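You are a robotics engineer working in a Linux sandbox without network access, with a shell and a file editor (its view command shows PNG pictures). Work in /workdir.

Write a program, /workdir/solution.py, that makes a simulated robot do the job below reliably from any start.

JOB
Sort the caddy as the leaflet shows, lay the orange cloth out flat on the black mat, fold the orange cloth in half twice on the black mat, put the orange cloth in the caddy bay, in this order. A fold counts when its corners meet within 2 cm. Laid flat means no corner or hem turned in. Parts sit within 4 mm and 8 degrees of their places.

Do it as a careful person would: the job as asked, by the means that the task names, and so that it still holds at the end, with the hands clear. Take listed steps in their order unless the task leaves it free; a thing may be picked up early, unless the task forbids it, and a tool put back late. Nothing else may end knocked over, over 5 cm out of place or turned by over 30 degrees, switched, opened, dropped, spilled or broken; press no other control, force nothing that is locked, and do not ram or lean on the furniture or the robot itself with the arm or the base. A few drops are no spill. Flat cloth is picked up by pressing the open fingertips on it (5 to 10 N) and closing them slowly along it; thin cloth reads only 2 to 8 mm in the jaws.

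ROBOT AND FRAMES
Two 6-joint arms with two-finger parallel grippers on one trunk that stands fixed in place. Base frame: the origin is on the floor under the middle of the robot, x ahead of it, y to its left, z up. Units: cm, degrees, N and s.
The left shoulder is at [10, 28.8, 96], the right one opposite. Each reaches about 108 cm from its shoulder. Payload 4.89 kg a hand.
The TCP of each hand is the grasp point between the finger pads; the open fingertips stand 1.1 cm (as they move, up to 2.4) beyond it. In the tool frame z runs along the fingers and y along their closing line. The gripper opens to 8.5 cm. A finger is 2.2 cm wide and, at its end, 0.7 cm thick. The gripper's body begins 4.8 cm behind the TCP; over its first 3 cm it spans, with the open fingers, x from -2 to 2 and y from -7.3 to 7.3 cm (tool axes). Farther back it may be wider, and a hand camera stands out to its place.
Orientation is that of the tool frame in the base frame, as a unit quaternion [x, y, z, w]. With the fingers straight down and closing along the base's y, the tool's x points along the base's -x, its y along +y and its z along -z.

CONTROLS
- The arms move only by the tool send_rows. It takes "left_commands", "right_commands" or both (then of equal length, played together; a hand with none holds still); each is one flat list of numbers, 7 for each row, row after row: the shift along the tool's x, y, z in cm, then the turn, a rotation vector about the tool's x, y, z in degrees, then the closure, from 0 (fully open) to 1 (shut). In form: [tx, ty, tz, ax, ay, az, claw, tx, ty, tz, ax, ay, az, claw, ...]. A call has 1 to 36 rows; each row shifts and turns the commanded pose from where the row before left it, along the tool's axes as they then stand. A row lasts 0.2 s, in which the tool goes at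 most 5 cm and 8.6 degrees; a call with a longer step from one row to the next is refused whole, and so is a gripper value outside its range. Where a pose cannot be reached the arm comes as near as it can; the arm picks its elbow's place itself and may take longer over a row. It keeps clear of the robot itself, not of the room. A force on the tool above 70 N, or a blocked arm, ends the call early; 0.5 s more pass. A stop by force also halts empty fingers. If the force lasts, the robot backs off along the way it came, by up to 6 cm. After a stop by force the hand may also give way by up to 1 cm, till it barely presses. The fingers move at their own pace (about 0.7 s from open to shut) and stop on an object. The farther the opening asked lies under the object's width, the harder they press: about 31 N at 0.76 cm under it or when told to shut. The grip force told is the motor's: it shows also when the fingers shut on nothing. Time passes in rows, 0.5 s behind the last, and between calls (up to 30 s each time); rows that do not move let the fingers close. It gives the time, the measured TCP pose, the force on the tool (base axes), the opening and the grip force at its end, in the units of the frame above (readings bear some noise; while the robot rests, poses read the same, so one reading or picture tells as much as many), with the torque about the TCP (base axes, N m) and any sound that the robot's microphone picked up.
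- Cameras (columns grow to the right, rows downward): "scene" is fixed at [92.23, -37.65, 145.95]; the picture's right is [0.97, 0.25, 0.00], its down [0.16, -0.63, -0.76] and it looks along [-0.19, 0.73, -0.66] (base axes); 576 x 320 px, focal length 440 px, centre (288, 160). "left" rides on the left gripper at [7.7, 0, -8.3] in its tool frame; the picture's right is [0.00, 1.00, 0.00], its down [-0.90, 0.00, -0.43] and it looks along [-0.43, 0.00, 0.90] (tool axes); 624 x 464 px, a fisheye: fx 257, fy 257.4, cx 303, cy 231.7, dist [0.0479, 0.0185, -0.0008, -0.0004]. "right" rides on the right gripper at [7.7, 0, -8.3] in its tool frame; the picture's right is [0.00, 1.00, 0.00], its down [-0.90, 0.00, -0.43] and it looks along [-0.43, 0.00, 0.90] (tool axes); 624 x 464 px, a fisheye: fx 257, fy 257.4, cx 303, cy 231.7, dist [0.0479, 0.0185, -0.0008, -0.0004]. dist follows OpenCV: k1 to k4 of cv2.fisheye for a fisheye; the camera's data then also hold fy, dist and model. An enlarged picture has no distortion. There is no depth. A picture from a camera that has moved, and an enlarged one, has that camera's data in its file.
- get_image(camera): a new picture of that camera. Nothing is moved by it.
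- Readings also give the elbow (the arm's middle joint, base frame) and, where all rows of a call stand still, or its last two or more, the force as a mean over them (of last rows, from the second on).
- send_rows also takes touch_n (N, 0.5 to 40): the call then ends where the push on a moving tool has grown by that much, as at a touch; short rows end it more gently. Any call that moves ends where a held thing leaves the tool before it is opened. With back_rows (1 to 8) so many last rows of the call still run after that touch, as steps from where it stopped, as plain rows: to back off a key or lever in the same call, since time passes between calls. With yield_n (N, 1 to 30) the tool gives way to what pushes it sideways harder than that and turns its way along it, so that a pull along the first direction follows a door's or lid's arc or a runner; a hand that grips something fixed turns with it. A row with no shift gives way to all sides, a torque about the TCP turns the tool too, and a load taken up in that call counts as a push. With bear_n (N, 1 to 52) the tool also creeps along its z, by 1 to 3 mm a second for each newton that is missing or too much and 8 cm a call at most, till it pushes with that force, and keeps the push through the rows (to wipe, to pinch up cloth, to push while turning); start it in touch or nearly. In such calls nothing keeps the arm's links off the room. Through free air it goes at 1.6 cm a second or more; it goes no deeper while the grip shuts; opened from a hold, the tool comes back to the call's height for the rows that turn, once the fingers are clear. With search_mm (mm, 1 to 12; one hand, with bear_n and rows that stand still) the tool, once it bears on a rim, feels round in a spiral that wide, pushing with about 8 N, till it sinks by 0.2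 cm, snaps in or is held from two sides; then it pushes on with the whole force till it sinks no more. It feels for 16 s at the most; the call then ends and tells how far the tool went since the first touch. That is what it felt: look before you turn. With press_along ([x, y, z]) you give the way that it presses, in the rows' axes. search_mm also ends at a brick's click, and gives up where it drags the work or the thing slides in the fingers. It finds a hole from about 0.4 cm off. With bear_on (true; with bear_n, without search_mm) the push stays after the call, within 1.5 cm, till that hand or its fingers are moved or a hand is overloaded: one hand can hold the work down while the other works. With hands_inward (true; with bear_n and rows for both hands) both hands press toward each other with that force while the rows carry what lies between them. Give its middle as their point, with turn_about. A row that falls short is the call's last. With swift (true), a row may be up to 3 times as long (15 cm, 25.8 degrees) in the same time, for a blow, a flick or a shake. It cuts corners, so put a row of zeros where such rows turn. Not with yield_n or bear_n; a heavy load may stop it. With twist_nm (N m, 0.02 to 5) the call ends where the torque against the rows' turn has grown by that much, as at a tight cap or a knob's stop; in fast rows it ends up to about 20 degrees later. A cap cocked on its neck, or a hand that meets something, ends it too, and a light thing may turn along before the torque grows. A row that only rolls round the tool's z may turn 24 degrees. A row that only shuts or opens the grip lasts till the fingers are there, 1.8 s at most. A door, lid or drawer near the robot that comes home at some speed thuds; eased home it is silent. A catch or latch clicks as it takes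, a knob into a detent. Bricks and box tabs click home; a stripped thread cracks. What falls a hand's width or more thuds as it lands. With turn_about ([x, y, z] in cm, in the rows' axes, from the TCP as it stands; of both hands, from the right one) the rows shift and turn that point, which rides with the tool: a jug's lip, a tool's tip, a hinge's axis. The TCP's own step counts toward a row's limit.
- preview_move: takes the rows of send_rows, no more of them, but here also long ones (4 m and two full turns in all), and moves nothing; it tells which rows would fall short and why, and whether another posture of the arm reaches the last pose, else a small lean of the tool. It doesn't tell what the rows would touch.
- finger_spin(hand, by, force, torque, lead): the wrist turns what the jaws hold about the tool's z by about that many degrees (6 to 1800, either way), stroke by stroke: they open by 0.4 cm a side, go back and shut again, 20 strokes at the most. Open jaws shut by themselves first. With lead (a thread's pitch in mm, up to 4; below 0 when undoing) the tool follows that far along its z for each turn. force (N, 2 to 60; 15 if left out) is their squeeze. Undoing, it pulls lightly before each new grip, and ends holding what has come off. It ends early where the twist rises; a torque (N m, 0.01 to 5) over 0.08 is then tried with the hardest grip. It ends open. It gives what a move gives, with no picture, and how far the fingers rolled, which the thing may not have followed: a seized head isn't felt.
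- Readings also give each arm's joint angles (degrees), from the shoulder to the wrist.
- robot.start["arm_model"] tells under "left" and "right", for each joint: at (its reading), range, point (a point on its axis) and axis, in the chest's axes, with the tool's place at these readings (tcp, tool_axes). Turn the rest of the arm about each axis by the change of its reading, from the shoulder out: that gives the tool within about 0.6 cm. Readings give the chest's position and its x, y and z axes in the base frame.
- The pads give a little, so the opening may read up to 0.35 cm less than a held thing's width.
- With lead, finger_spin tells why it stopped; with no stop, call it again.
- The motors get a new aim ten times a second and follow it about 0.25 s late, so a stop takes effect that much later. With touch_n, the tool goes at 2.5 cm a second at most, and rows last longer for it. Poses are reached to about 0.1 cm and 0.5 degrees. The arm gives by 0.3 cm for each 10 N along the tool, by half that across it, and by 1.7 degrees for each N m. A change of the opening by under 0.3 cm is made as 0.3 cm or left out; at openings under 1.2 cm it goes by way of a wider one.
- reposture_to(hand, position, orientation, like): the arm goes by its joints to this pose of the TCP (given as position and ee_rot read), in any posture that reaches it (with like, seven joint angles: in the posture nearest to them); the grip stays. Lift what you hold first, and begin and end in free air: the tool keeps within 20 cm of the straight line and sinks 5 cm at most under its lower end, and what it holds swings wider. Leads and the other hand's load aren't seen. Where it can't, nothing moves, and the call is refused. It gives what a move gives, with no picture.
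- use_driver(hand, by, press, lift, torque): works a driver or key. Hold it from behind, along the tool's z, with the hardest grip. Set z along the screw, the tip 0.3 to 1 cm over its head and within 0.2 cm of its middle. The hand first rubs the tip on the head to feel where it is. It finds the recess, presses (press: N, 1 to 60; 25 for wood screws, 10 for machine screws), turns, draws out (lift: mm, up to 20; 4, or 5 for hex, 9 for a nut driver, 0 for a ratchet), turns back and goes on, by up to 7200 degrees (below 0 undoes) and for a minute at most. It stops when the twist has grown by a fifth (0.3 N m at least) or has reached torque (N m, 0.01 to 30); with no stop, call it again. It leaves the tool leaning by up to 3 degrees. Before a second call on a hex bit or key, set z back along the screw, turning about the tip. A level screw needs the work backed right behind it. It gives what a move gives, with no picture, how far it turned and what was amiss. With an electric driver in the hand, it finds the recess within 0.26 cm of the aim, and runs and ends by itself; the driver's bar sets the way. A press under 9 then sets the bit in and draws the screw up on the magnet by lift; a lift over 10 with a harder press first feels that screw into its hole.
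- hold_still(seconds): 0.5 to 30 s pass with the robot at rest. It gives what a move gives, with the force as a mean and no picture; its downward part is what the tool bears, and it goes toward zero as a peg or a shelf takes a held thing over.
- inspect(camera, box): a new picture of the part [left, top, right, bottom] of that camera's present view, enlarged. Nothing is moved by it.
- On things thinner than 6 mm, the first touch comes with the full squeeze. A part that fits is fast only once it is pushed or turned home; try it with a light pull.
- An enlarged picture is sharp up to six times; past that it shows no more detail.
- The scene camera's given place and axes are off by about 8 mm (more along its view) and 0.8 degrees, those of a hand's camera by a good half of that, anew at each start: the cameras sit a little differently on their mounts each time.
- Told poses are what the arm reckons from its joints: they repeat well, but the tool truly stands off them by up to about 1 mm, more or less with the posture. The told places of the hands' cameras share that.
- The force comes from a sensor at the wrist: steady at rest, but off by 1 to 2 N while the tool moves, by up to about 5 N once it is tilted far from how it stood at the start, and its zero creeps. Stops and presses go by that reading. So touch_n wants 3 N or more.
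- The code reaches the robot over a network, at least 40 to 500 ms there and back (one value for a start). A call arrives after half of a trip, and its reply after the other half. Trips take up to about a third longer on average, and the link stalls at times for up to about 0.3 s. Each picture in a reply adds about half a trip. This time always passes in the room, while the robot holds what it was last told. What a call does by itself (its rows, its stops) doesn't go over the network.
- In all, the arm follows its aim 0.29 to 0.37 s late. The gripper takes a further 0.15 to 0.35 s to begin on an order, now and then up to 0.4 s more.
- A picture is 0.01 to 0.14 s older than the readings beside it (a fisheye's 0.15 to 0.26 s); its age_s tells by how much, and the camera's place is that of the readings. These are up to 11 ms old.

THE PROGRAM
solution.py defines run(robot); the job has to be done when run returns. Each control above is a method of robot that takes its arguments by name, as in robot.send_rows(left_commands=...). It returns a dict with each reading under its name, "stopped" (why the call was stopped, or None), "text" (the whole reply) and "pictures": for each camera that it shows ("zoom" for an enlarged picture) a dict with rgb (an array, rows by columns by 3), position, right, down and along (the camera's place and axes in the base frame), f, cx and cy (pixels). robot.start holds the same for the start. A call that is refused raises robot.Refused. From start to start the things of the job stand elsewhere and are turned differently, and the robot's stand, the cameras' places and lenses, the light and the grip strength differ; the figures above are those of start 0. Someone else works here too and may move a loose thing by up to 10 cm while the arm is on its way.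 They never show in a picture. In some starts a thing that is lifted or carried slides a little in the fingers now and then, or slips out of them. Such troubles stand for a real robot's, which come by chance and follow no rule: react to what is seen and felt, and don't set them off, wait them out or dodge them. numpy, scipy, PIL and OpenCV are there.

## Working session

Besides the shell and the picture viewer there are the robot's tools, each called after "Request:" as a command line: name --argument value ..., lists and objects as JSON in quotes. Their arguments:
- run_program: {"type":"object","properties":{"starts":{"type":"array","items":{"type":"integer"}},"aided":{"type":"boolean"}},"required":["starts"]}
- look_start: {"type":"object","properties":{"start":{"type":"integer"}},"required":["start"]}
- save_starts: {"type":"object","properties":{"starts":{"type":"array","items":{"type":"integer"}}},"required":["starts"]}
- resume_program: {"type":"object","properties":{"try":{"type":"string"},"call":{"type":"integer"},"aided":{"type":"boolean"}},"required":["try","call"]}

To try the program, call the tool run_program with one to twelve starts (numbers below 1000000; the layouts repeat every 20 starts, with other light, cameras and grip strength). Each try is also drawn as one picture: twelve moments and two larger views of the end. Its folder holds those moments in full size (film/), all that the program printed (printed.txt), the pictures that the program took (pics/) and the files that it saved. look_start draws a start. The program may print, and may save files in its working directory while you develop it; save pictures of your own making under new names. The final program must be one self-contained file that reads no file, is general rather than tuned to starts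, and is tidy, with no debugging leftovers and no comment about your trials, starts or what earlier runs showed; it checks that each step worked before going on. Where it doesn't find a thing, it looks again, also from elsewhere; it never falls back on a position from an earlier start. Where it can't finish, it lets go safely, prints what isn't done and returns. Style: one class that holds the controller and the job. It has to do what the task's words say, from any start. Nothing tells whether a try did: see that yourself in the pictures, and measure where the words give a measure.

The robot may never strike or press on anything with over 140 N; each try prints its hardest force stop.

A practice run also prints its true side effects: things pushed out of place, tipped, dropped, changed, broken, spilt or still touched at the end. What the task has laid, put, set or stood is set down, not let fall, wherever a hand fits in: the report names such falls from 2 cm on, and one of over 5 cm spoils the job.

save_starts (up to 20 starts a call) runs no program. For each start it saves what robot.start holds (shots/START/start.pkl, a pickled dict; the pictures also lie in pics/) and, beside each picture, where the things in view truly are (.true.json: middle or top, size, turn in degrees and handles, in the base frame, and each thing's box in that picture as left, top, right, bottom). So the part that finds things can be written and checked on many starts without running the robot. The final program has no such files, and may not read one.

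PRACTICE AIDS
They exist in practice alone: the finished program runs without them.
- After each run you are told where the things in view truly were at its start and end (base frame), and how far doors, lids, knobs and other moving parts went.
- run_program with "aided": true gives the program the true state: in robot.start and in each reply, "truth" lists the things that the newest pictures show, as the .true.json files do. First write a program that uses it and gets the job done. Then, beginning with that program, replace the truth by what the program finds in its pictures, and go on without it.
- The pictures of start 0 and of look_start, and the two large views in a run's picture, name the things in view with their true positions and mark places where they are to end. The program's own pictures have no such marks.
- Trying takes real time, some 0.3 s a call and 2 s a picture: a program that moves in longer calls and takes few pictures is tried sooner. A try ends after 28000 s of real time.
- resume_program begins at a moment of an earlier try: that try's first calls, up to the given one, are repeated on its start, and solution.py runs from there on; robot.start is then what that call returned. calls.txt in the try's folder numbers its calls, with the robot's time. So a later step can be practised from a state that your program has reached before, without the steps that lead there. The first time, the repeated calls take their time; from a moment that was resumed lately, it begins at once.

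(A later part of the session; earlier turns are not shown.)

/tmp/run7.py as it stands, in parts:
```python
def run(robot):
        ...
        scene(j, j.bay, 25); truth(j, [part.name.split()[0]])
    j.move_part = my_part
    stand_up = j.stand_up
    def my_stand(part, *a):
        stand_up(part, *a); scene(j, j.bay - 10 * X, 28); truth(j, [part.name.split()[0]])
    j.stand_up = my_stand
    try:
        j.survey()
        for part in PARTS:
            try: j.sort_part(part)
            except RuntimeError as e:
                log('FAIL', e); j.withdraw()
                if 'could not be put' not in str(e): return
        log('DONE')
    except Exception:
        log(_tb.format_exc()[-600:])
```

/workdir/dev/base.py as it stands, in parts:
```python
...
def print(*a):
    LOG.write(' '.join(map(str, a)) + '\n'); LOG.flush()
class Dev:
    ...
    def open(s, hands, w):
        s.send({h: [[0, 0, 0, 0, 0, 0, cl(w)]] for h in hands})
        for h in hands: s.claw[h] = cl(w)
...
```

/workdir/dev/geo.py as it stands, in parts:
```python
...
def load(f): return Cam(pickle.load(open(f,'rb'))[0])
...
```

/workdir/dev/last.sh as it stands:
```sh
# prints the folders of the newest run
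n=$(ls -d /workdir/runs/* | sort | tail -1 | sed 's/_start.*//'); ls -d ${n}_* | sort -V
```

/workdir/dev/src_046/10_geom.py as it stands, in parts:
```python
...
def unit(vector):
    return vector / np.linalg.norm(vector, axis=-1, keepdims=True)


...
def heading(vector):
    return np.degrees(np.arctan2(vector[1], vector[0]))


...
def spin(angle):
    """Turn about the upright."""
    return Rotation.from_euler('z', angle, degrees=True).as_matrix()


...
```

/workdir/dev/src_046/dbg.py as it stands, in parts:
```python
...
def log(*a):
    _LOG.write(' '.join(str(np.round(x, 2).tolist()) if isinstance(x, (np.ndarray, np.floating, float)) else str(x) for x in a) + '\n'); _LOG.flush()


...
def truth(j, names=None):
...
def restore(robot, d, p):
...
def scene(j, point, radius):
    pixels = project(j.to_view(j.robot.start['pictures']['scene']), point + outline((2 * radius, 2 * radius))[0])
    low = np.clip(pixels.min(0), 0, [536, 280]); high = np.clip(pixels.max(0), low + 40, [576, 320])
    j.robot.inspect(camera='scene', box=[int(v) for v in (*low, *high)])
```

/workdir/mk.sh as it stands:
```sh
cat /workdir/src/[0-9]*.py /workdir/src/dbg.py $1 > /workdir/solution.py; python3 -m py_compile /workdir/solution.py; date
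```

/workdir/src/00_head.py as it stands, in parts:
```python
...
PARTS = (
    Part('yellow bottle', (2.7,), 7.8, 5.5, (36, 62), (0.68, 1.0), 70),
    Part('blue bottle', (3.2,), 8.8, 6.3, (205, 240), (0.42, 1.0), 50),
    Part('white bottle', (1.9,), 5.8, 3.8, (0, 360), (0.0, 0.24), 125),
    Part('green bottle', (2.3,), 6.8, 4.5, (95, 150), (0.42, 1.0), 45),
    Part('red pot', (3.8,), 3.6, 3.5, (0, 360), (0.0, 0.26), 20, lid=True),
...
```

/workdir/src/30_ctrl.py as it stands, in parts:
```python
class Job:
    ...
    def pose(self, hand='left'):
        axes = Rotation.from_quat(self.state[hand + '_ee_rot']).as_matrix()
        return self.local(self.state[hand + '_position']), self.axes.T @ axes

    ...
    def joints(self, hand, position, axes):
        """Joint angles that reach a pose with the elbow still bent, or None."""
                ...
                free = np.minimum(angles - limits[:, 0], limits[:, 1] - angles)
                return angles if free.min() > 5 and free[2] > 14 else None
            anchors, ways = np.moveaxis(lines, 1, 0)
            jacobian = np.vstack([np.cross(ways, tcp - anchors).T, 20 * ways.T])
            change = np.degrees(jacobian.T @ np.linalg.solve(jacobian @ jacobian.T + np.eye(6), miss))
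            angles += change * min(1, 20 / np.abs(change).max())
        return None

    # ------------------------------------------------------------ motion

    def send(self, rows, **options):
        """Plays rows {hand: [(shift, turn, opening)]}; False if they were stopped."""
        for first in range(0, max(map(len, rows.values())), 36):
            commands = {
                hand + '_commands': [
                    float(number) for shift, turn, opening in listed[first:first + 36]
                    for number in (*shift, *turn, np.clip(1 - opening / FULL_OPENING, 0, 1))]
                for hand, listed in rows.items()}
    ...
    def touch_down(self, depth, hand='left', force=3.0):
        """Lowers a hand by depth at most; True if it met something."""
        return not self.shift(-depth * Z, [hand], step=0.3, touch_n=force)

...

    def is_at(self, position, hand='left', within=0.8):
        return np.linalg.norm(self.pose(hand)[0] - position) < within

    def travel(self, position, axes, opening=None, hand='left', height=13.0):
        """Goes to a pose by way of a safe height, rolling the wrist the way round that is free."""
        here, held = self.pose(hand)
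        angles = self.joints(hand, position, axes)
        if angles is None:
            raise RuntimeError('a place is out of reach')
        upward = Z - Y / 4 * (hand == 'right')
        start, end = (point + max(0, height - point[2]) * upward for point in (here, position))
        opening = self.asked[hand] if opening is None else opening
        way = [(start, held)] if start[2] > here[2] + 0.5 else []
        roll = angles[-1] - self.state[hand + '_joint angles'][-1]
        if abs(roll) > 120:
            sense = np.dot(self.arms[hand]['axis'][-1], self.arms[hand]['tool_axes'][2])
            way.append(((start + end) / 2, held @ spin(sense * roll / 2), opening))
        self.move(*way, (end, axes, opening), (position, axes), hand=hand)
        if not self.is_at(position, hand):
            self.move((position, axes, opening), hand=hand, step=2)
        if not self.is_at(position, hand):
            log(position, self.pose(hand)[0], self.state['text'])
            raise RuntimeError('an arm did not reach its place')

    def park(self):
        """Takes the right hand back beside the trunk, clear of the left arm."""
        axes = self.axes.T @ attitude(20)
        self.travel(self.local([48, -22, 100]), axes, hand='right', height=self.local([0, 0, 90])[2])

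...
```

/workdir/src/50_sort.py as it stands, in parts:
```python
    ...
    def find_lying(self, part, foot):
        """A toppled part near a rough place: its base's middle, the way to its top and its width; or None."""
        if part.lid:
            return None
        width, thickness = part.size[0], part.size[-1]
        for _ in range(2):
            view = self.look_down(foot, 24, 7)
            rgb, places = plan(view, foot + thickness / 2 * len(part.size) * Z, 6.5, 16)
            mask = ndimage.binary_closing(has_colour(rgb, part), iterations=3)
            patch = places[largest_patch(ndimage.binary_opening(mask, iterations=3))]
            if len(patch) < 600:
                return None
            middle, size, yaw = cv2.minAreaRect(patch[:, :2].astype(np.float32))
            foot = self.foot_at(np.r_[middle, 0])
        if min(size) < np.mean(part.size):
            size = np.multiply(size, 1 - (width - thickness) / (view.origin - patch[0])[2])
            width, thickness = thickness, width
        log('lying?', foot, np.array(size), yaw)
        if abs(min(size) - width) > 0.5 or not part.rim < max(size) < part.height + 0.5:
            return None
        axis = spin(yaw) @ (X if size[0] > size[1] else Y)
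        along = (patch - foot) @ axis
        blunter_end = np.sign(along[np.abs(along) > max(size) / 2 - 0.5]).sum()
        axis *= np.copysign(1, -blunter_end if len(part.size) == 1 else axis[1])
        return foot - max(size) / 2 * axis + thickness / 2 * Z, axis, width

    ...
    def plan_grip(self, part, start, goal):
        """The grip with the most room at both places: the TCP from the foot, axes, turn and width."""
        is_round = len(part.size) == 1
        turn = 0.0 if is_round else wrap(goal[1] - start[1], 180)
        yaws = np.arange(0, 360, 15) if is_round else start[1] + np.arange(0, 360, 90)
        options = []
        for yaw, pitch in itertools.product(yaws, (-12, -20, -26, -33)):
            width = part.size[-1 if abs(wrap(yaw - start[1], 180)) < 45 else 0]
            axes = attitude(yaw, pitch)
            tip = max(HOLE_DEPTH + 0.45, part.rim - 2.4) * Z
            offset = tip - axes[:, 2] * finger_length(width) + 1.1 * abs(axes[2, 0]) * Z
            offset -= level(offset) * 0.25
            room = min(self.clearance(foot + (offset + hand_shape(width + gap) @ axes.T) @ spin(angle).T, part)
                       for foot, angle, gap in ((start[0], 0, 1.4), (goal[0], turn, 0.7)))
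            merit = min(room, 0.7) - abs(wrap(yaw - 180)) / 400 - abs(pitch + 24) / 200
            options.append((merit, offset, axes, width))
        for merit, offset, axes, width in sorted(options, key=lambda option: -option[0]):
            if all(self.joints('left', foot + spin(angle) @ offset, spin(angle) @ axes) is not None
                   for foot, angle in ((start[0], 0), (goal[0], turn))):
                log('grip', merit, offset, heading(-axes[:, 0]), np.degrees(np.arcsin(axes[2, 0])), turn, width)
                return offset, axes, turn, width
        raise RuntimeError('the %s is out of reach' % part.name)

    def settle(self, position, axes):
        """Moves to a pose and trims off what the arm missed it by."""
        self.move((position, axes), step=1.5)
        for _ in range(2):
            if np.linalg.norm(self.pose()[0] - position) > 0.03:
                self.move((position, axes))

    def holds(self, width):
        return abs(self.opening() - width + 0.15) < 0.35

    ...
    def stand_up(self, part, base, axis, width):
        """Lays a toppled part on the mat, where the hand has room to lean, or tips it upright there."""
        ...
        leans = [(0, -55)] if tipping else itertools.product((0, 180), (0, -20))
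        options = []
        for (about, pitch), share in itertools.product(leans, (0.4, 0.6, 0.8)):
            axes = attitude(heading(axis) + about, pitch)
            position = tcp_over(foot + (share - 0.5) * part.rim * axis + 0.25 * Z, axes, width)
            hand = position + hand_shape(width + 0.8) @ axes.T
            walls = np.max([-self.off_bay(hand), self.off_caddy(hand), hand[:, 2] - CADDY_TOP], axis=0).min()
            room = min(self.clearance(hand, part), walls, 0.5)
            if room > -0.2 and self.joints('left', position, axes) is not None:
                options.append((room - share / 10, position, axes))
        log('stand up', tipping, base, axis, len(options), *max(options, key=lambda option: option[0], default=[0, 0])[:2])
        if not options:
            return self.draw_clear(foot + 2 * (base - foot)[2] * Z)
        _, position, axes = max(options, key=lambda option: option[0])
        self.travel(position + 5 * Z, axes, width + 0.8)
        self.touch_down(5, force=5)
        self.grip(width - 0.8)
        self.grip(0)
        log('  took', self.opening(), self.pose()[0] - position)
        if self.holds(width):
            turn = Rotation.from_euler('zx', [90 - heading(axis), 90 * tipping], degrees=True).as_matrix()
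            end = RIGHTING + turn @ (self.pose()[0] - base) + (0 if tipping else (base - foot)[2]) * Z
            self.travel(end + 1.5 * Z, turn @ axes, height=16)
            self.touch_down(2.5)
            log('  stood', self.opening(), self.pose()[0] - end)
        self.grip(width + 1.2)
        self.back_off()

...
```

```bash
cd /workdir; sed -n '295,$p' runs/049_start1/log.txt | grep -v "pic p" | cut -c1-150 | head -120
```

```text
part [40.45, -11.66, 3.9] 0.0 0.43
seated [-0.09, -0.0, -2.0]
bay again [-0.07, 0.0, 0.0] 0.81
pink eraser [[27.98, -6.03, 0.5]]
hole [46.79, -12.88, 2.4] 0.85
part [27.96, -6.02, 4.3] 0.04 0.88
grip 0.69 [-0.8, -0.0, 5.13] -179.96 26.0 -0.04 1.5
held [-0.02, 0.01, 0.02] 1.4 26.8
DROP pink eraser [36.42, -9.12, 10.15]
carried 5.0 3.88 [2.7, -0.7, 1.6]
     true pink [33.56, -9.11, 2.21] -35.0 90
part [46.79, -12.88, 4.2] 0.0 0.0
bay again [-0.03, 0.03, 0.0] 0.83
lying? [33.52, -9.07, 0.5] [1.53, 4.04] 88.83
stand up False [35.54, -9.11, 2.0] [-1.0, 0.02, 0.0] 0 0 0
     true pink [33.48, -9.04, 2.21] 81.0 90
bay again [-0.01, 0.01, 0.0] 0.82
lying? [33.47, -9.06, 0.5] [1.51, 4.02] 90.0
stand up False [35.48, -9.06, 2.0] [-1.0, 0.0, 0.0] 0 0 0
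     true pink [33.48, -9.04, 2.21] 85.0 90
bay again [-0.03, 0.02, 0.0] 0.82
lying? [33.49, -9.05, 0.5] [1.51, 4.02] 90.0
stand up False [35.49, -9.05, 2.0] [-1.0, 0.0, 0.0] 0 0 0
     true pink [33.48, -9.04, 2.21] 63.0 90
bay again [-0.02, 0.03, 0.0] 0.82
lying? [33.48, -8.98, 0.5] [1.51, 4.02] 90.0
stand up False [35.49, -8.98, 2.0] [-1.0, 0.0, 0.0] 0 0 0
     true pink [33.41, -8.97, 2.21] 75.0 90
bay again [-0.02, -0.02, 0.0] 0.83
lying? [33.43, -8.95, 0.5] [4.05, 1.55] 1.43
stand up False [31.4, -9.0, 2.0] [1.0, 0.02, 0.0] 2 0.02 [34.44, -8.93, 3.2]
  took 1.4 [0.02, 0.0, 0.11]
  stood 1.4 [-0.01, 0.12, 0.04]
     true pink [9.02, -7.87, 1.71] -45.0 90
bay again [-0.03, 0.02, 0.0] 0.82
lying? [8.96, -7.88, 0.0] [4.03, 1.52] 90.0
stand up True [8.96, -9.89, 1.5] [0.0, 1.0, 0.0] 3 0.46 [8.96, -6.37, 2.55]
  took 1.4 [-0.08, 0.02, 0.01]
  stood 1.4 [0.03, -0.03, 0.19]
     true pink [9.02, -10.28, 2.21] -135.0 180
bay again [-0.04, 0.01, 0.0] 0.82
lying? [8.95, -10.21, 0.0] [3.15, 1.63] 90.0
lying? [8.94, -10.22, 0.0] [3.21, 1.63] 90.0
pink eraser [[8.98, -10.24, 0.0], [9.04, -10.25, 0.0]]
hole [46.76, -12.85, 2.4] 0.85
part [8.99, -10.22, 3.8] 90.0 0.88
grip 0.46 [0.0, -0.8, 5.13] -90.0 26.0 -89.9 1.5
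held [-0.02, -0.01, 0.06] 1.4 26.8
carried 5.5 1.4 [2.0, 0.2, 0.2]
down -0.06 0 3.21 [1.5, 0.7, 1.1] 1.4
down -0.2 0 3.73 [1.2, 0.6, -0.2] 1.4
down 0.08 0 3.71 [1.7, -0.1, 1.7] 1.4
down -0.06 0.12 2.13 [2.5, 0.5, 2.5] 1.4
down -0.06 -0.12 2.38 [1.8, -0.4, 0.8] 1.4
down -0.35 0 2.67 [2.2, -0.3, 0.6] 1.4
down 0.22 0 2.89 [2.2, 0.3, 0.7] 1.4
down -0.5 0 3.15 [2.1, 0.3, 0.7] 1.4
down 0.36 0 3.44 [1.4, -0.3, 0.8] 1.4
put back
     true pink [19.69, -11.78, 2.71] -151.0 180
part [46.76, -12.85, 4.2] 0.0 0.0
bay again [-0.18, 0.1, 0.0] 0.79
lying? [19.65, -11.79, 0.5] [3.18, 1.64] 74.05
pink eraser [[19.58, -11.78, 0.5]]
hole [46.64, -12.88, 2.4] 0.86
part [19.63, -11.79, 4.3] 73.94 0.9
grip 0.51 [-0.22, -0.77, 5.13] -106.06 26.0 -74.04 1.5
held [-0.03, -0.05, -0.02] 1.4 28.2
carried 5.5 1.4 [1.2, 0.1, 0.3]
down -0.06 0 3.71 [2.1, 0.2, 1.8] 1.4
down -0.2 0 3.7 [2.2, 0.0, 1.6] 1.4
down 0.08 0 2.12 [3.4, 0.9, 3.4] 1.4
down -0.06 0.12 2.29 [1.3, -0.1, 0.7] 1.4
down -0.06 -0.12 2.58 [1.6, 0.1, 0.6] 1.4
down -0.35 0 2.84 [1.9, 0.0, 1.0] 1.4
down 0.22 0 3.11 [1.8, 0.1, 0.8] 1.4
down -0.5 0 3.4 [1.5, 0.2, 0.5] 1.4
down 0.36 0 3.6 [2.1, -0.2, 1.0] 1.4
put back
     true pink [20.68, -11.78, 2.71] -152.0 180
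part [46.64, -12.88, 4.2] 0.0 0.0
FAIL the pink eraser could not be put into its hole
bay again [-0.08, 0.08, 0.0] 0.83
purple eraser [[27.88, -10.3, 0.5]]
hole [46.64, -8.47, 2.4] 0.85
part [27.83, -10.2, 4.3] 167.15 0.86
grip 0.5 [-0.17, -0.74, 5.01] -102.85 26.0 12.72 3.6
held [0.0, -0.02, 0.02] 3.32 30.5
DROP purple eraser [36.94, -9.37, 10.03]
carried 5.0 5.8 [1.2, 1.4, -0.3]
     true purple [34.05, -8.9, 2.51] -32.0 90
part [46.64, -8.47, 4.2] 0.0 0.0
bay again [-0.12, 0.11, 0.0] 0.83
lying? [34.03, -8.86, 0.5] [1.86, 4.04] 87.27
stand up False [36.04, -8.96, 2.3] [-1.0, 0.05, 0.0] 11 0.46 [34.53, -8.89, 3.19]
  took 1.68 [-0.01, 0.09, 0.0]
  stood 1.68 [0.02, -0.09, 0.03]
     true purple [9.09, -8.09, 2.01] -45.0 90
bay again [-0.12, 0.12, 0.0] 0.82
lying? [9.13, -8.06, 0.0] [4.02, 1.84] 90.0
stand up True [9.13, -10.07, 1.8] [0.0, 1.0, 0.0] 3 0.46 [9.13, -6.55, 2.55]
  took 1.68 [0.01, 0.0, 0.05]
  stood 1.68 [0.07, 0.03, 0.18]
     true purple [9.09, -10.21, 2.21] -135.0 0
bay again [-0.15, 0.1, 0.0] 0.82
lying? [9.1, -10.2, 0.0] [3.68, 1.84] 90.0
lying? [9.1, -10.16, 0.0] [3.68, 1.89] 90.0
purple eraser [[9.19, -10.2, 0.0], [9.26, -10.22, 0.0]]
hole [46.65, -8.49, 2.4] 0.85
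part [9.09, -10.2, 3.8] 89.98 0.86
grip 0.69 [-0.76, 0.0, 5.01] 179.98 26.0 89.86 3.6
held [0.0, 0.04, 0.09] 3.32 30.5
carried 5.5 3.32 [1.3, 0.1, -0.4]
down -0.06 0 4.62 [1.9, 0.0, -0.6] 3.32
down -0.2 0 4.55 [1.9, 0.2, 0.1] 3.32
down 0.08 0 4.68 [2.0, 0.0, -0.3] 3.32
down -0.06 0.12 4.71 [1.9, 0.5, 0.0] 3.32
down -0.06 -0.12 4.74 [1.4, -0.3, 0.2] 3.32
down -0.35 0 4.85 [1.8, 0.6, -0.6] 3.32
down 0.22 0 4.97 [1.9, 0.2, -0.2] 3.32
```

```bash
cd /workdir; cat > /tmp/tr.py <<'E'
import sys,glob,pickle,numpy as np
d,name=sys.argv[1:3]; last=None
for f in sorted(glob.glob(d+'/p*.pkl'))[:int(sys.argv[3])]:
    D=pickle.load(open(f,'rb')); T=D['truth']; T=T.get('things',[]) if isinstance(T,dict) else T or []
    for t in T:
        if t['name'].startswith(name):
            c=((np.array(t['centre'])-D['frame'][0])@D['frame'][1]).round(1)
            if last is None or np.abs(c-last).max()>0.3: print(f,c,t['tilt'])
            last=c
E
python3 /tmp/tr.py runs/049_start0 green 90; grep -n "" runs/049_start0/log.txt | sed -n 85,112p | cut -c1-120; sed -n 95,150p runs/049_start0/calls.txt | cut -c1-140 | head -5
```

```text
runs/049_start0/p001.pkl [77.4 25.3 78.1] 0
runs/049_start0/p002.pkl [25.  -7.9  8.1] 0
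runs/049_start0/p003.pkl [20.6 -6.6  3.1] 0
runs/049_start0/p009.pkl [21.3 -6.   3.9] 0
runs/049_start0/p052.pkl [22.8 -9.4  1.7] 90
85:     true blue [31.54, 0.45, 2.14] 45.0 90
86:  #169 pic p042 left
87:part [38.16, 1.29, 6.7] -0.0 0.08
88:  #172 pic p043 left
89:bay again [0.02, -0.02, 0.0] 0.86
90:  #175 pic p044 left
91:  #178 pic p045 left
92:  #181 pic p046 left
93:lying? [32.43, 0.33, 0.5] [3.25, 7.56] 90.0
94:stand up False [36.21, 0.33, 2.1] [-1.0, 0.0, 0.0] 0 0 0
95:  #186 pic p047 scene
96:     true blue [29.84, -1.1, 2.14] -135.0 90
97:  #189 pic p048 left
98:bay again [0.01, -0.03, 0.0] 0.85
99:  #192 pic p049 left
100:  #195 pic p050 left
101:  #198 pic p051 left
102:lying? [30.75, -1.19, 0.5] [3.23, 7.52] 89.38
103:stand up False [34.51, -1.23, 2.1] [-1.0, 0.01, 0.0] 10 0.03 [30.27, -1.18, 3.34]
104:  took 3.16 [-0.04, -0.02, 0.03]
105:  stood 3.16 [-0.02, -0.01, 0.21]
106:  #208 pic p052 scene
107:     true blue [8.98, -5.25, 1.64] 135.0 90
108:  #212 pic p053 left
109:bay again [0.01, -0.03, 0.0] 0.84
110:  #215 pic p054 left
111:  #218 pic p055 left
112:  #221 pic p056 left
95 148.2 s send_rows
96 148.3 s inspect
97 152.3 s send_rows
98 153.2 s send_rows
99 153.3 s inspect
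```

```bash
cd /workdir; grep -n -B1 "lying? \[9.15, -6.75\|lying? \[8.88, -5.95\|lying? \[9.53\|lying? \[9.01, -6.12" runs/049_start1/log.txt | grep pic; grep -B1 "lying? \[23.55, -8.47" runs/049_start0/log.txt | head -1; cat dev/pm.py
```

```text
40-  #87 pic p024 left
134-  #263 pic p066 left
233-  #450 pic p107 left
244-  #472 pic p112 left
  #366 pic p091 left
# montage of pickled pictures: pm.py cols width files...
import sys,pickle,cv2,numpy as np,os
cols=int(sys.argv[1]); W=int(sys.argv[2]); ims=[]
for f in sys.argv[3:]:
    im=pickle.load(open(f,'rb'))['pic']['rgb'][:,:,::-1]; h=int(im.shape[0]*W/im.shape[1]); im=cv2.resize(im,(W,h),interpolation=cv2.INTER_AREA)
    cv2.putText(im,f.split('/')[-2].split('start')[-1]+' '+os.path.basename(f)[:-4],(3,14),0,0.5,(0,255,255),1); ims.append(im)
rows=[]
for i in range(0,len(ims),cols):
    r=ims[i:i+cols]; H=max(a.shape[0] for a in r)
    rows.append(np.hstack([np.pad(a,((0,H-a.shape[0]),(0,0),(0,0))) for a in r]+[np.zeros((H,W,3),np.uint8)]*(cols-len(r))))
cv2.imwrite('/workdir/v/m.png',np.vstack(rows))
```

```bash
cd /workdir; python3 dev/pm.py 3 420 runs/049_start1/p024.pkl runs/049_start1/p066.pkl runs/049_start1/p107.pkl runs/049_start0/p091.pkl runs/049_start0/p047.pkl runs/049_start0/p052.pkl
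```

```text
(no output)
```

View /workdir/v/m.png

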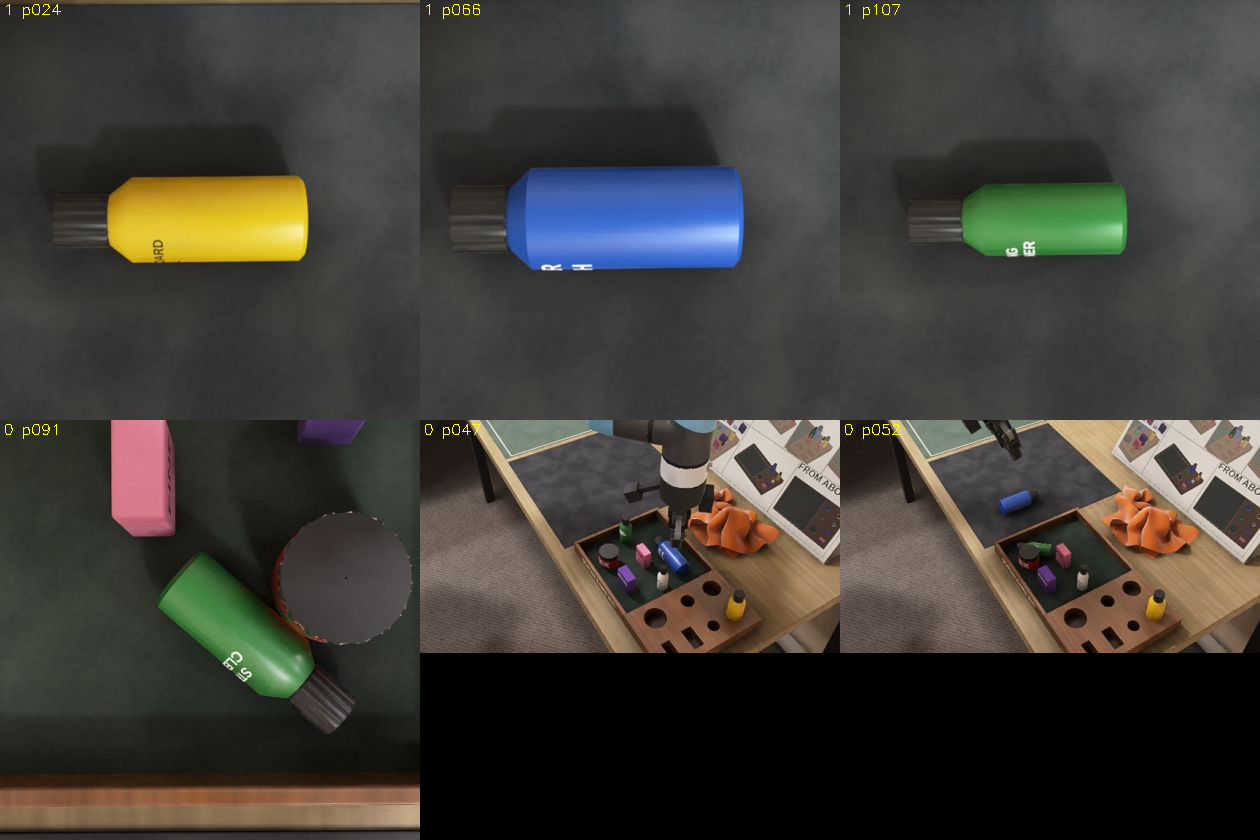

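```bash
cd /workdir; cat > /tmp/ed3.py <<'E'
def rep(a,b):
    global s
    assert s.count(a)==1,(s.count(a),a)
    s=s.replace(a,b)
p='/workdir/src/50_sort.py'; s=open(p).read()
rep("not part.rim < max(size) < part.height + 0.5:","not 3.8 < max(size) < part.height + 0.8:")
rep('''        along = (patch - foot) @ axis
        blunter_end = np.sign(along[np.abs(along) > max(size) / 2 - 0.5]).sum()
        axis *= np.copysign(1, -blunter_end if len(part.size) == 1 else axis[1])
''','''        across = patch[np.argsort(patch @ axis)] @ np.cross(Z, axis)
        taper = np.ptp(across[:120]) - np.ptp(across[-120:])
        log('  taper', taper)
        axis *= np.copysign(1, taper if len(part.size) == 1 else axis[1])
''')
rep('''        for merit, offset, axes, width in sorted(options, key=lambda option: -option[0]):
            if all(self.joints('left', foot + spin(angle) @ offset, spin(angle) @ axes) is not None
                   for foot, angle in ((start[0], 0), (goal[0], turn))):
''','''        for merit, offset, axes, width in sorted(options, key=lambda option: -option[0]):
            if self.can_follow(*((foot + spin(angle) @ offset + rise * Z, spin(angle) @ axes)
                                 for foot, angle in ((start[0], 0), (goal[0], turn)) for rise in (0, 8))):
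''')
rep("if room > -0.2 and self.joints('left', position, axes) is not None:","if room > -0.2 and self.can_follow((position + 5 * Z, axes), (position, axes)):")
rep('''            self.travel(end + 1.5 * Z, turn @ axes, height=16)
            self.touch_down(2.5)
''','''            self.travel(end + 6 * Z, turn @ axes, height=16)
            if self.holds(width):
                self.touch_down(7)
''')
open(p,'w').write(s)
p='/workdir/src/30_ctrl.py'; s=open(p).read()
rep('''    # ------------------------------------------------------------ motion
''','''    def can_follow(self, *poses):
        """Whether the left arm reaches all the poses without its wrist having to unwind between them."""
        postures = [self.joints('left', *pose) for pose in poses]
        return all(angles is not None for angles in postures) and np.ptp(postures, axis=0)[-1] < 150

    # ------------------------------------------------------------ motion
''')
i=s.index("        here, held = self.pose(hand)\n        angles"); k=s.index("    def park")
s=s[:i]+'''        angles = self.joints(hand, position, axes)
        if angles is None:
            raise RuntimeError('a place is out of reach')
        upward = Z - Y / 4 * (hand == 'right')
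        opening = self.asked[hand] if opening is None else opening
        for _ in range(3):
            here, held = self.pose(hand)
            start, end = (point + max(0, height - point[2]) * upward for point in (here, position))
            way = [(start, held)] if start[2] > here[2] + 0.5 else []
            roll = angles[-1] - self.state[hand + '_joint angles'][-1]
            if abs(roll) > 120:
                sense = np.dot(self.arms[hand]['axis'][-1], self.arms[hand]['tool_axes'][2])
                way.append(((start + end) / 2, held @ spin(sense * roll / 2), opening))
            self.move(*way, (end, axes, opening), (position, axes), hand=hand)
            if 0.8 <= self.miss(position, hand) < 3:
                self.move((position, axes), hand=hand, step=1.5)
            if self.miss(position, hand) < 0.8:
                return
            log('travel missed', position, self.pose(hand)[0], self.state['text'])
        raise RuntimeError('an arm did not reach its place')

'''+s[k:]
rep('''    def is_at(self, position, hand='left', within=0.8):
        return np.linalg.norm(self.pose(hand)[0] - position) < within
''','''    def miss(self, position, hand='left'):
        return np.linalg.norm(self.pose(hand)[0] - position)
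''')
open(p,'w').write(s)
p='/workdir/src/50_sort.py'; s=open(p).read()
rep("if np.linalg.norm(self.pose()[0] - position) > 0.03:","if self.miss(position) > 0.03:")
open(p,'w').write(s)
E
python3 /tmp/ed3.py; grep -n is_at src/*.py
cat > /tmp/run8.py <<'E'


def run(robot):
    j = restore(robot, '049_start0', 'p051')
    j.bay = np.array([28.0, -6.0, 2.4])
    for p, xy in zip(PARTS[2:], ((34.6, -6.1), (21.4, -6.1), (24.7, -11.8), (28, -6.1), (31.3, -11.8))):
        j.places[p] = np.r_[xy, 0.5], 0.0
    j.places[PARTS[0]] = np.array([46.7, 0.5, 0.4]), 0.0
    move = j.move
    def my_move(*way, **k):
        for w in way:
            r = move(w, **k)
            scene(j, j.bay - 8 * X, 22); log('at', j.pose()[0], heading(-j.pose()[1][:, 0]), j.state['left_joint angles']); truth(j, ['green', 'blue'])
        return r
    j.move = my_move
    try:
        j.stand_up(PARTS[1], np.array([34.51, -1.23, 2.1]), unit(np.array([-1.0, 0.01, 0])), 3.2)
    except Exception:
        log(_tb.format_exc()[-600:])
E
sh mk.sh /tmp/run8.py
```

```text
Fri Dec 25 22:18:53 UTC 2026
```

Request:
resume_program --try "049_start0" --call 198 --aided true

```text
start 0: the program ran to its end; ended at 305 s after 18 calls; force stops 0; side effects: none; picture: runs/050_start0/film.png
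truly, at the start (base frame, cm): blue guitar polish bottle middle [83.8, 27.0, 79.1], turned -45.0 degrees; yellow fretboard oil bottle middle [88.5, 22.3, 78.6], turned -45.0 degrees; green string cleaner bottle middle [77.4, 25.3, 78.1], turned -45.0 degrees; white nut lubricant bottle middle [86.8, 15.9, 77.6], turned -45.0 degrees; red wax pot middle [75.7, 18.9, 76.5], turned -45.0 degrees; purple coarse fret eraser middle [80.4, 14.2, 76.7], turned -45.0 degrees; pink fine fret eraser middle [82.1, 20.6, 76.7], turned -45.0 degrees; orange cloth middle [96.6, 35.7, 75.6], its own corners [[96.6, 45.8, 74.1], [87.1, 35.0, 74.1], [99.2, 26.5, 74.1], [108.1, 36.4, 74.2]], 32% lying open; black mat top [66.5, 44.6, 74.2], turned -45.0 degrees; caddy bay top [82.1, 20.6, 74.7], turned -45.0 degrees
truly, at the end (base frame, cm): blue guitar polish bottle middle [88.2, 21.3, 76.3], turned -131.0 degrees; yellow fretboard oil bottle middle [100.0, 12.0, 78.6], turned -144.0 degrees; green string cleaner bottle middle [77.4, 25.3, 78.1], turned -45.0 degrees; white nut lubricant bottle middle [86.8, 15.9, 77.6], turned -45.0 degrees; red wax pot middle [75.7, 18.9, 76.5], turned -45.0 degrees; purple coarse fret eraser middle [80.4, 14.2, 76.7], turned -45.0 degrees; pink fine fret eraser middle [82.1, 20.6, 76.7], turned -45.0 degrees; orange cloth middle [96.6, 35.7, 75.6], its own corners [[96.6, 45.8, 74.1], [87.1, 35.0, 74.1], [99.2, 26.5, 74.1], [108.1, 36.4, 74.2]], 32% lying open; black mat top [66.5, 44.6, 74.2], turned -45.0 degrees; caddy bay top [82.1, 20.6, 74.7], turned -45.0 degrees; care kit caddy middle [86.3, 16.4, 75.3], turned -45.0 degrees
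```

```bash
cd /workdir; cat $(sh dev/last.sh)/log.txt | cut -c1-160
```

```text
stand up False [34.51, -1.23, 2.1] [-1.0, 0.01, 0.0] 10 0.46 [31.99, -1.2, 3.11]
  #2 pic p001 scene
at [32.0, -1.22, 13.02] 179.55 [5.1, 56.5, 0.0, 45.5, 102.2, 89.8, 139.7]
     true blue [29.84, -1.1, 2.14] -135.0 90
     true green [21.28, -5.97, 3.94] -45.0 0
  #4 pic p002 scene
at [31.95, -1.15, 8.11] 179.55 [5.1, 59.1, 0.0, 47.6, 106.4, 90.1, 139.7]
     true blue [29.84, -1.1, 2.14] -135.0 90
     true green [21.28, -5.97, 3.94] -45.0 0
  took 3.16 [-0.01, 0.04, 0.1]
  #8 STOP stopped in row 4 (left hand): the held thing left the tool; the comman
  #9 pic p003 scene
at [31.93, -1.19, 15.97] 179.55 [5.2, 55.6, 0.0, 42.6, 98.3, 90.1, 139.7]
     true blue [31.75, -1.17, 2.14] -131.0 90
     true green [21.28, -5.97, 3.94] -45.0 0
  #11 pic p004 scene
at [9.03, -7.41, 15.96] 89.86 [-4.0, 24.1, 0.0, 97.4, 121.8, 90.0, 40.9]
     true blue [31.75, -1.17, 2.14] -131.0 90
     true green [21.28, -5.97, 3.94] -45.0 0
  #13 pic p005 scene
at [9.02, -7.51, 8.72] 89.96 [-4.0, 30.1, 0.0, 100.8, 130.8, 90.0, 41.1]
     true blue [31.75, -1.17, 2.14] -131.0 90
     true green [21.28, -5.97, 3.94] -45.0 0
  stood 0.0 [-0.02, -0.04, 6.01]
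  #16 pic p006 scene
at [9.03, -7.47, 13.74] 89.96 [-4.0, 25.9, 0.0, 98.5, 124.3, 90.0, 41.1]
     true blue [31.75, -1.17, 2.14] -131.0 90
     true green [21.28, -5.97, 3.94] -45.0 0
  #18 pic p007 scene
at [9.11, -7.56, 23.66] 89.96 [-3.9, 19.7, 0.0, 91.2, 110.8, 90.0, 41.2]
     true blue [31.75, -1.17, 2.14] -131.0 90
     true green [21.28, -5.97, 3.94] -45.0 0
```

```bash
cd /workdir; sed -i 's|    j.move = my_move|    j.move = my_move; j.can_follow = lambda a, b: abs(b[0][0] - 30.27) < 0.12 and abs(b[0][2] - 3.34) < 0.05|' /tmp/run8.py; sh mk.sh /tmp/run8.py
```

```text
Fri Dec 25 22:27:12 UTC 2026
```

Request:
resume_program --try "049_start0" --call 198 --aided true

```text
start 0: the program ran to its end; ended at 315 s after 21 calls; force stops 0; side effects: none; picture: runs/051_start0/film.png
truly, at the start (base frame, cm): blue guitar polish bottle middle [83.8, 27.0, 79.1], turned -45.0 degrees; yellow fretboard oil bottle middle [88.5, 22.3, 78.6], turned -45.0 degrees; green string cleaner bottle middle [77.4, 25.3, 78.1], turned -45.0 degrees; white nut lubricant bottle middle [86.8, 15.9, 77.6], turned -45.0 degrees; red wax pot middle [75.7, 18.9, 76.5], turned -45.0 degrees; purple coarse fret eraser middle [80.4, 14.2, 76.7], turned -45.0 degrees; pink fine fret eraser middle [82.1, 20.6, 76.7], turned -45.0 degrees; orange cloth middle [96.6, 35.7, 75.6], its own corners [[96.6, 45.8, 74.1], [87.1, 35.0, 74.1], [99.2, 26.5, 74.1], [108.1, 36.4, 74.2]], 32% lying open; black mat top [66.5, 44.6, 74.2], turned -45.0 degrees; caddy bay top [82.1, 20.6, 74.7], turned -45.0 degrees
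truly, at the end (base frame, cm): blue guitar polish bottle middle [69.2, 34.5, 75.8], turned 135.0 degrees; yellow fretboard oil bottle middle [100.0, 12.0, 78.6], turned -144.0 degrees; green string cleaner bottle middle [77.4, 25.3, 78.1], turned -45.0 degrees; white nut lubricant bottle middle [86.8, 15.9, 77.6], turned -45.0 degrees; red wax pot middle [75.7, 18.9, 76.5], turned -45.0 degrees; purple coarse fret eraser middle [80.4, 14.2, 76.7], turned -45.0 degrees; pink fine fret eraser middle [82.1, 20.6, 76.7], turned -45.0 degrees; orange cloth middle [96.6, 35.7, 75.6], its own corners [[96.6, 45.8, 74.1], [87.1, 35.0, 74.1], [99.2, 26.5, 74.1], [108.1, 36.4, 74.2]], 32% lying open; black mat top [66.5, 44.6, 74.2], turned -45.0 degrees; caddy bay top [82.1, 20.6, 74.7], turned -45.0 degrees; care kit caddy middle [86.3, 16.4, 75.3], turned -45.0 degrees; leaflet middle [108.0, 51.2, 87.3], turned -44.0 degrees
```

```bash
cd /workdir; cat $(sh dev/last.sh)/log.txt | cut -c1-160
```

```text
stand up False [34.51, -1.23, 2.1] [-1.0, 0.01, 0.0] 1 0.03 [30.28, -1.19, 3.34]
  #2 pic p001 scene
at [28.98, -1.29, 13.4] 93.44 [-1.7, 43.9, 0.0, 77.5, 139.6, 71.3, 50.3]
     true blue [29.84, -1.1, 2.14] -135.0 90
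     true green [21.28, -5.97, 3.94] -45.0 0
  #4 pic p002 scene
at [30.31, -1.27, 13.07] -0.02 [7.9, 76.3, 0.0, 4.0, 64.4, 102.1, -35.5]
     true blue [29.84, -1.1, 2.14] -135.0 90
     true green [21.28, -5.97, 3.94] -45.0 0
  #6 pic p003 scene
at [30.2, -1.26, 8.33] -0.62 [7.9, 74.1, 0.0, 15.3, 73.0, 102.1, -35.9]
     true blue [29.84, -1.1, 2.14] -135.0 90
     true green [21.28, -5.97, 3.94] -45.0 0
  took 3.16 [-0.08, -0.01, -0.06]
  #11 pic p004 scene
at [30.03, -1.28, 13.89] -0.59 [7.8, 77.1, 0.0, 1.1, 62.0, 102.1, -36.0]
     true blue [29.7, -1.24, 12.64] -127.0 86
     true green [21.28, -5.97, 3.94] -45.0 0
  #13 pic p005 scene
at [8.95, -5.56, 15.94] -89.99 [0.2, 23.5, 0.0, 105.5, 143.5, 104.0, -136.5]
     true blue [8.98, -5.25, 14.74] 144.0 86
     true green [21.28, -5.97, 3.94] -45.0 0
  #15 pic p006 scene
at [9.06, -5.73, 8.79] -90.35 [0.3, 30.5, 0.0, 108.1, 152.9, 104.0, -136.8]
     true blue [9.05, -5.32, 7.44] 143.0 86
     true green [21.28, -5.97, 3.94] -45.0 0
  stood 3.16 [0.03, -0.06, 0.38]
  #19 pic p007 scene
at [8.99, -7.47, 7.93] -90.36 [1.5, 30.4, 0.0, 110.0, 154.3, 104.3, -135.5]
     true blue [8.98, -5.25, 1.64] 135.0 90
     true green [21.28, -5.97, 3.94] -45.0 0
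  #21 pic p008 scene
at [8.99, -7.45, 17.78] -90.36 [1.5, 20.8, 0.0, 105.8, 140.5, 104.3, -135.5]
     true blue [8.98, -5.25, 1.64] 135.0 90
     true green [21.28, -5.97, 3.94] -45.0 0
```

```bash
cd /workdir; cat > /tmp/ed4.py <<'E'
def rep(a,b):
    global s
    assert s.count(a)==1,(s.count(a),a)
    s=s.replace(a,b)
p='/workdir/src/50_sort.py'; s=open(p).read()
rep("self.can_follow((position + 5 * Z, axes), (position, axes)):","self.can_follow((position, axes), (position + 13 * Z, axes)):")
rep("options.append((room - share / 10, position, axes))","options.append((room - abs((position - base) @ axis - part.height / 2) / 4, position, axes))")
rep("for rise in (0, 8))):","for rise in (0, 10))):")
open(p,'w').write(s)
s=open('/tmp/run7.py').read()
s=s.replace("for part in PARTS:","for part in (PARTS[0], PARTS[5]) if robot.start['left_position'][1] * 100 % 2 < 1 else (PARTS[0], PARTS[6]):")
open('/tmp/run9.py','w').write(s)
E
python3 /tmp/ed4.py; sh mk.sh /tmp/run9.py
cat > /tmp/ik3.py <<'E'
exec(open('/tmp/ik.py').read().split("if __name__")[0])
log=lambda *a: print(*[np.round(x,2) if not isinstance(x,str) else x for x in a])
st=[(31.3,-0.3),(24.7,-0.4),(34.6,-6.1),(21.4,-6.1),(24.7,-11.8),(28,-6.1),(31.3,-11.8)]
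ho=[(46.7,0.5),(40.5,0.5),(46.8,-4.1),(40.5,-5),(40.6,-11.7),(46.75,-12.9),(46.75,-8.5)]
for p,a in zip(PARTS,st): j.places[p]=np.r_[a,0.5],0.
for p,a,b in zip(PARTS,st,ho):
    j.plan_grip(p,(np.r_[a,0.5],0.),(np.r_[b,0.4],0.))
    if len(p.size)>1:
        for y in range(0,180,30): print('   ',y,end=' '); j.plan_grip(p,(np.r_[9,-10,0.],y*1.),(np.r_[b,0.4],0.))
    j.places[p]=np.r_[b,0.4],0.
E
cat dev/off.py | head; python3 /tmp/ik3.py; grep -h "^grip" runs/043_start32/log.txt
```

```text
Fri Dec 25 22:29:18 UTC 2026
import pickle,time,glob,os,sys
W='/workdir/'
src=''.join(open(f).read() for f in sorted(glob.glob(W+'src/[0-9]*.py')))
exec(compile(src,'src','exec'))
TRUE=(np.array([66.5,44.6,74.2]),spin(-45))
def mk(p,frame=TRUE,err=np.zeros(6)):
    j=Job.__new__(Job); j.origin,j.axes=frame; return j.to_view(p,err)
def ld(f,frame=None,err=None):
    d=pickle.load(open(f,'rb'))
    if isinstance(d,tuple): return mk(d[0],frame or TRUE,np.zeros(6) if err is None else err)
grip 0.64 [-0.59 -0.16  5.73] -165.0 20.0 0.0 2.7
grip 0.65 [-0.75 -0.2   6.5 ] -165.0 26.0 0.0 3.2
grip 0.54 [-0.4  -0.69  5.12] -120.0 26.0 0.0 1.9
grip 0.62 [-0.95 -0.26  5.08] -165.0 33.0 0.0 2.3
grip 0.69 [-0.75  0.    4.99] 180.0 26.0 0.0 3.8
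grip 0.69 [-0.8   0.    5.13] 180.0 26.0 0.0 1.5
    0 grip 0.69 [-0.8   0.    5.13] 180.0 26.0 0.0 1.5
    30 grip 0.62 [-0.7  -0.4   5.13] -150.0 26.0 -30.0 1.5
    60 grip 0.31 [ 0.68 -0.39  5.07] -30.0 26.0 -60.0 3.0
    90 grip 0.24 [ 0.78 -0.    5.07] -0.0 26.0 -90.0 3.0
    120 grip 0.54 [-0.4   0.7   5.13] 120.0 26.0 60.0 1.5
    150 grip 0.62 [-0.7   0.4   5.13] 150.0 26.0 30.0 1.5
grip 0.43 [-0.   -0.95  4.99] -90.0 33.0 0.0 3.6
    0 grip 0.43 [-0.   -0.95  4.99] -90.0 33.0 0.0 3.6
    30 grip 0.36 [ 0.47 -0.82  4.99] -60.0 33.0 -30.0 3.6
    60 grip 0.28 [ 0.82 -0.47  4.99] -30.0 33.0 -60.0 3.6
    90 grip 0.2 [ 0.95 -0.    4.99] -0.0 33.0 -90.0 3.6
    120 grip 0.12 [-0.31  0.54  5.12] 120.0 20.0 60.0 1.8
    150 grip 0.5 [-0.47 -0.82  4.99] -120.0 33.0 30.0 3.6
grip 0.68 [-0.61, 0.0, 5.73] 180.0 20.0 0.0 2.7
grip 0.65 [-0.75, 0.2, 6.5] 165.0 26.0 0.0 3.2
grip 0.54 [-0.4, -0.69, 5.12] -120.0 26.0 0.0 1.9
grip 0.6 [-0.95, -0.26, 5.08] -165.0 33.0 0.0 2.3
grip 0.69 [-0.75, 0.0, 4.99] 180.0 26.0 0.0 3.8
grip 0.69 [-0.8, 0.0, 5.13] 180.0 26.0 0.01 1.5
grip 0.46 [0.0, -0.76, 5.01] -89.99 26.0 0.08 3.6
```

```bash
cd /workdir; for r in "(0,)" "(0, 7)"; do sed -i -E "s/for rise in \([0-9, ]*\)\)\):/for rise in $r)):/" src/50_sort.py; python3 /tmp/ik3.py | grep "^grip"; echo; done; sh mk.sh /tmp/run9.py; grep -n "for rise" src/50_sort.py
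```

```text
grip 0.68 [-0.61  0.    5.73] 180.0 20.0 0.0 2.7
grip 0.65 [-0.75 -0.2   6.5 ] -165.0 26.0 0.0 3.2
grip 0.54 [-0.4  -0.69  5.12] -120.0 26.0 0.0 1.9
grip 0.62 [-0.95 -0.26  5.08] -165.0 33.0 0.0 2.3
grip 0.69 [-0.75  0.    4.99] 180.0 26.0 0.0 3.8
grip 0.69 [-0.8   0.    5.13] 180.0 26.0 0.0 1.5
grip 0.46 [-0.   -0.76  5.01] -90.0 26.0 0.0 3.6

grip 0.68 [-0.61  0.    5.73] 180.0 20.0 0.0 2.7
grip 0.65 [-0.75 -0.2   6.5 ] -165.0 26.0 0.0 3.2
grip 0.54 [-0.4  -0.69  5.12] -120.0 26.0 0.0 1.9
grip 0.62 [-0.95 -0.26  5.08] -165.0 33.0 0.0 2.3
grip 0.69 [-0.75  0.    4.99] 180.0 26.0 0.0 3.8
grip 0.69 [-0.8   0.    5.13] 180.0 26.0 0.0 1.5
grip 0.43 [-0.   -0.95  4.99] -90.0 33.0 0.0 3.6

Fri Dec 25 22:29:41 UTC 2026
181:                                 for foot, angle in ((start[0], 0), (goal[0], turn)) for rise in (0, 7))):
```

```bash
cd /workdir; sed -i -E "s/for rise in \([0-9, ]*\)\)\):/for rise in (0, 5))):/" src/50_sort.py; python3 /tmp/ik3.py | grep "^grip"; sh mk.sh /tmp/run9.py
```

```text
grip 0.68 [-0.61  0.    5.73] 180.0 20.0 0.0 2.7
grip 0.65 [-0.75 -0.2   6.5 ] -165.0 26.0 0.0 3.2
grip 0.54 [-0.4  -0.69  5.12] -120.0 26.0 0.0 1.9
grip 0.62 [-0.95 -0.26  5.08] -165.0 33.0 0.0 2.3
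grip 0.69 [-0.75  0.    4.99] 180.0 26.0 0.0 3.8
grip 0.69 [-0.8   0.    5.13] 180.0 26.0 0.0 1.5
grip 0.46 [-0.   -0.76  5.01] -90.0 26.0 0.0 3.6
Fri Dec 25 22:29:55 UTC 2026
```

Request:
run_program --starts '[1,4]' --aided true

```text
start 1: the program ran to its end; ended at 435 s after 308 calls; force stops 0; side effects: none; picture: runs/052_start1/film.png
truly, at the start (base frame, cm): blue guitar polish bottle middle [83.8, 27.0, 79.1], turned -45.0 degrees; yellow fretboard oil bottle middle [88.5, 22.3, 78.6], turned -45.0 degrees; green string cleaner bottle middle [77.4, 25.2, 78.1], turned -45.0 degrees; white nut lubricant bottle middle [86.8, 15.9, 77.6], turned -45.0 degrees; red wax pot middle [75.7, 18.9, 76.5], turned -45.0 degrees; purple coarse fret eraser middle [80.4, 14.2, 76.7], turned -45.0 degrees; pink fine fret eraser middle [82.1, 20.6, 76.7], turned -45.0 degrees; orange cloth middle [96.6, 35.7, 75.6], its own corners [[96.6, 45.8, 74.1], [87.1, 35.0, 74.1], [99.2, 26.5, 74.1], [108.1, 36.4, 74.2]], 32% lying open; black mat top [66.5, 44.6, 74.2], turned -45.0 degrees; caddy bay top [82.1, 20.6, 74.7], turned -45.0 degrees; blue t-shirt middle [32.9, 81.8, 77.1], its own corners (two of the hem, then the upper outer ends) [[25.4, 80.7, 74.4], [29.5, 80.1, 74.4], [39.2, 78.3, 74.3], [22.3, 84.5, 74.3]], the middle of its top edge [43.8, 88.8, 75.6], 18% lying open
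truly, at the end (base frame, cm): blue guitar polish bottle middle [83.8, 27.0, 79.1], turned -45.0 degrees; yellow fretboard oil bottle middle [100.0, 12.0, 78.6], turned -143.0 degrees; green string cleaner bottle middle [77.4, 25.2, 78.1], turned -45.0 degrees; white nut lubricant bottle middle [86.8, 15.9, 77.6], turned -45.0 degrees; red wax pot middle [75.7, 18.9, 76.5], turned -45.0 degrees; purple coarse fret eraser middle [80.4, 14.2, 76.7], turned -45.0 degrees; pink fine fret eraser middle [83.8, 15.8, 76.2], turned 99.0 degrees; orange cloth middle [96.6, 35.7, 75.6], its own corners [[96.6, 45.8, 74.1], [87.1, 35.0, 74.1], [99.2, 26.5, 74.1], [108.1, 36.4, 74.2]], 32% lying open; black mat top [66.5, 44.6, 74.2], turned -45.0 degrees; caddy bay top [82.1, 20.6, 74.7], turned -45.0 degrees; care kit caddy middle [86.3, 16.3, 75.3], turned -45.0 degrees

start 4: the program ran to its end; ended at 692 s after 352 calls; force stops 0; side effects: none; picture: runs/052_start4/film.png
truly, at the start (base frame, cm): blue guitar polish bottle middle [83.8, 27.0, 79.1], turned -45.0 degrees; yellow fretboard oil bottle middle [88.5, 22.3, 78.6], turned -45.0 degrees; green string cleaner bottle middle [77.4, 25.3, 78.1], turned -45.0 degrees; white nut lubricant bottle middle [86.8, 15.9, 77.6], turned -45.0 degrees; red wax pot middle [75.7, 18.9, 76.5], turned -45.0 degrees; purple coarse fret eraser middle [80.4, 14.2, 76.7], turned -45.0 degrees; pink fine fret eraser middle [82.1, 20.6, 76.7], turned -45.0 degrees; orange cloth middle [96.6, 35.7, 75.6], its own corners [[96.6, 45.8, 74.1], [87.1, 35.0, 74.1], [99.2, 26.5, 74.1], [108.1, 36.4, 74.2]], 32% lying open; black mat top [66.5, 44.6, 74.2], turned -45.0 degrees; caddy bay top [82.1, 20.6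, 74.7], turned -45.0 degrees; blue t-shirt middle [32.8, 81.8, 77.1], its own corners (two of the hem, then the upper outer ends) [[25.4, 80.7, 74.4], [29.5, 80.1, 74.4], [39.2, 78.4, 74.3], [22.3, 84.5, 74.3]], the middle of its top edge [43.8, 88.8, 75.6], 18% lying open
truly, at the end (base frame, cm): blue guitar polish bottle middle [83.8, 27.0, 79.1], turned -45.0 degrees; yellow fretboard oil bottle middle [100.0, 11.9, 78.6], turned 54.0 degrees; green string cleaner bottle middle [77.4, 25.3, 78.1], turned -45.0 degrees; white nut lubricant bottle middle [86.8, 15.9, 77.6], turned -45.0 degrees; red wax pot middle [75.7, 18.9, 76.5], turned -45.0 degrees; purple coarse fret eraser middle [80.4, 14.2, 76.7], turned -45.0 degrees; pink fine fret eraser middle [84.3, 14.3, 76.2], turned 93.0 degrees; orange cloth middle [96.6, 35.7, 75.6], its own corners [[96.6, 45.8, 74.1], [87.1, 35.0, 74.1], [99.2, 26.5, 74.1], [108.1, 36.4, 74.2]], 32% lying open; black mat top [66.5, 44.6, 74.2], turned -45.0 degrees; caddy bay top [82.1, 20.6, 74.7], turned -45.0 degrees; care kit caddy middle [86.3, 16.4, 75.3], turned -45.0 degrees
```

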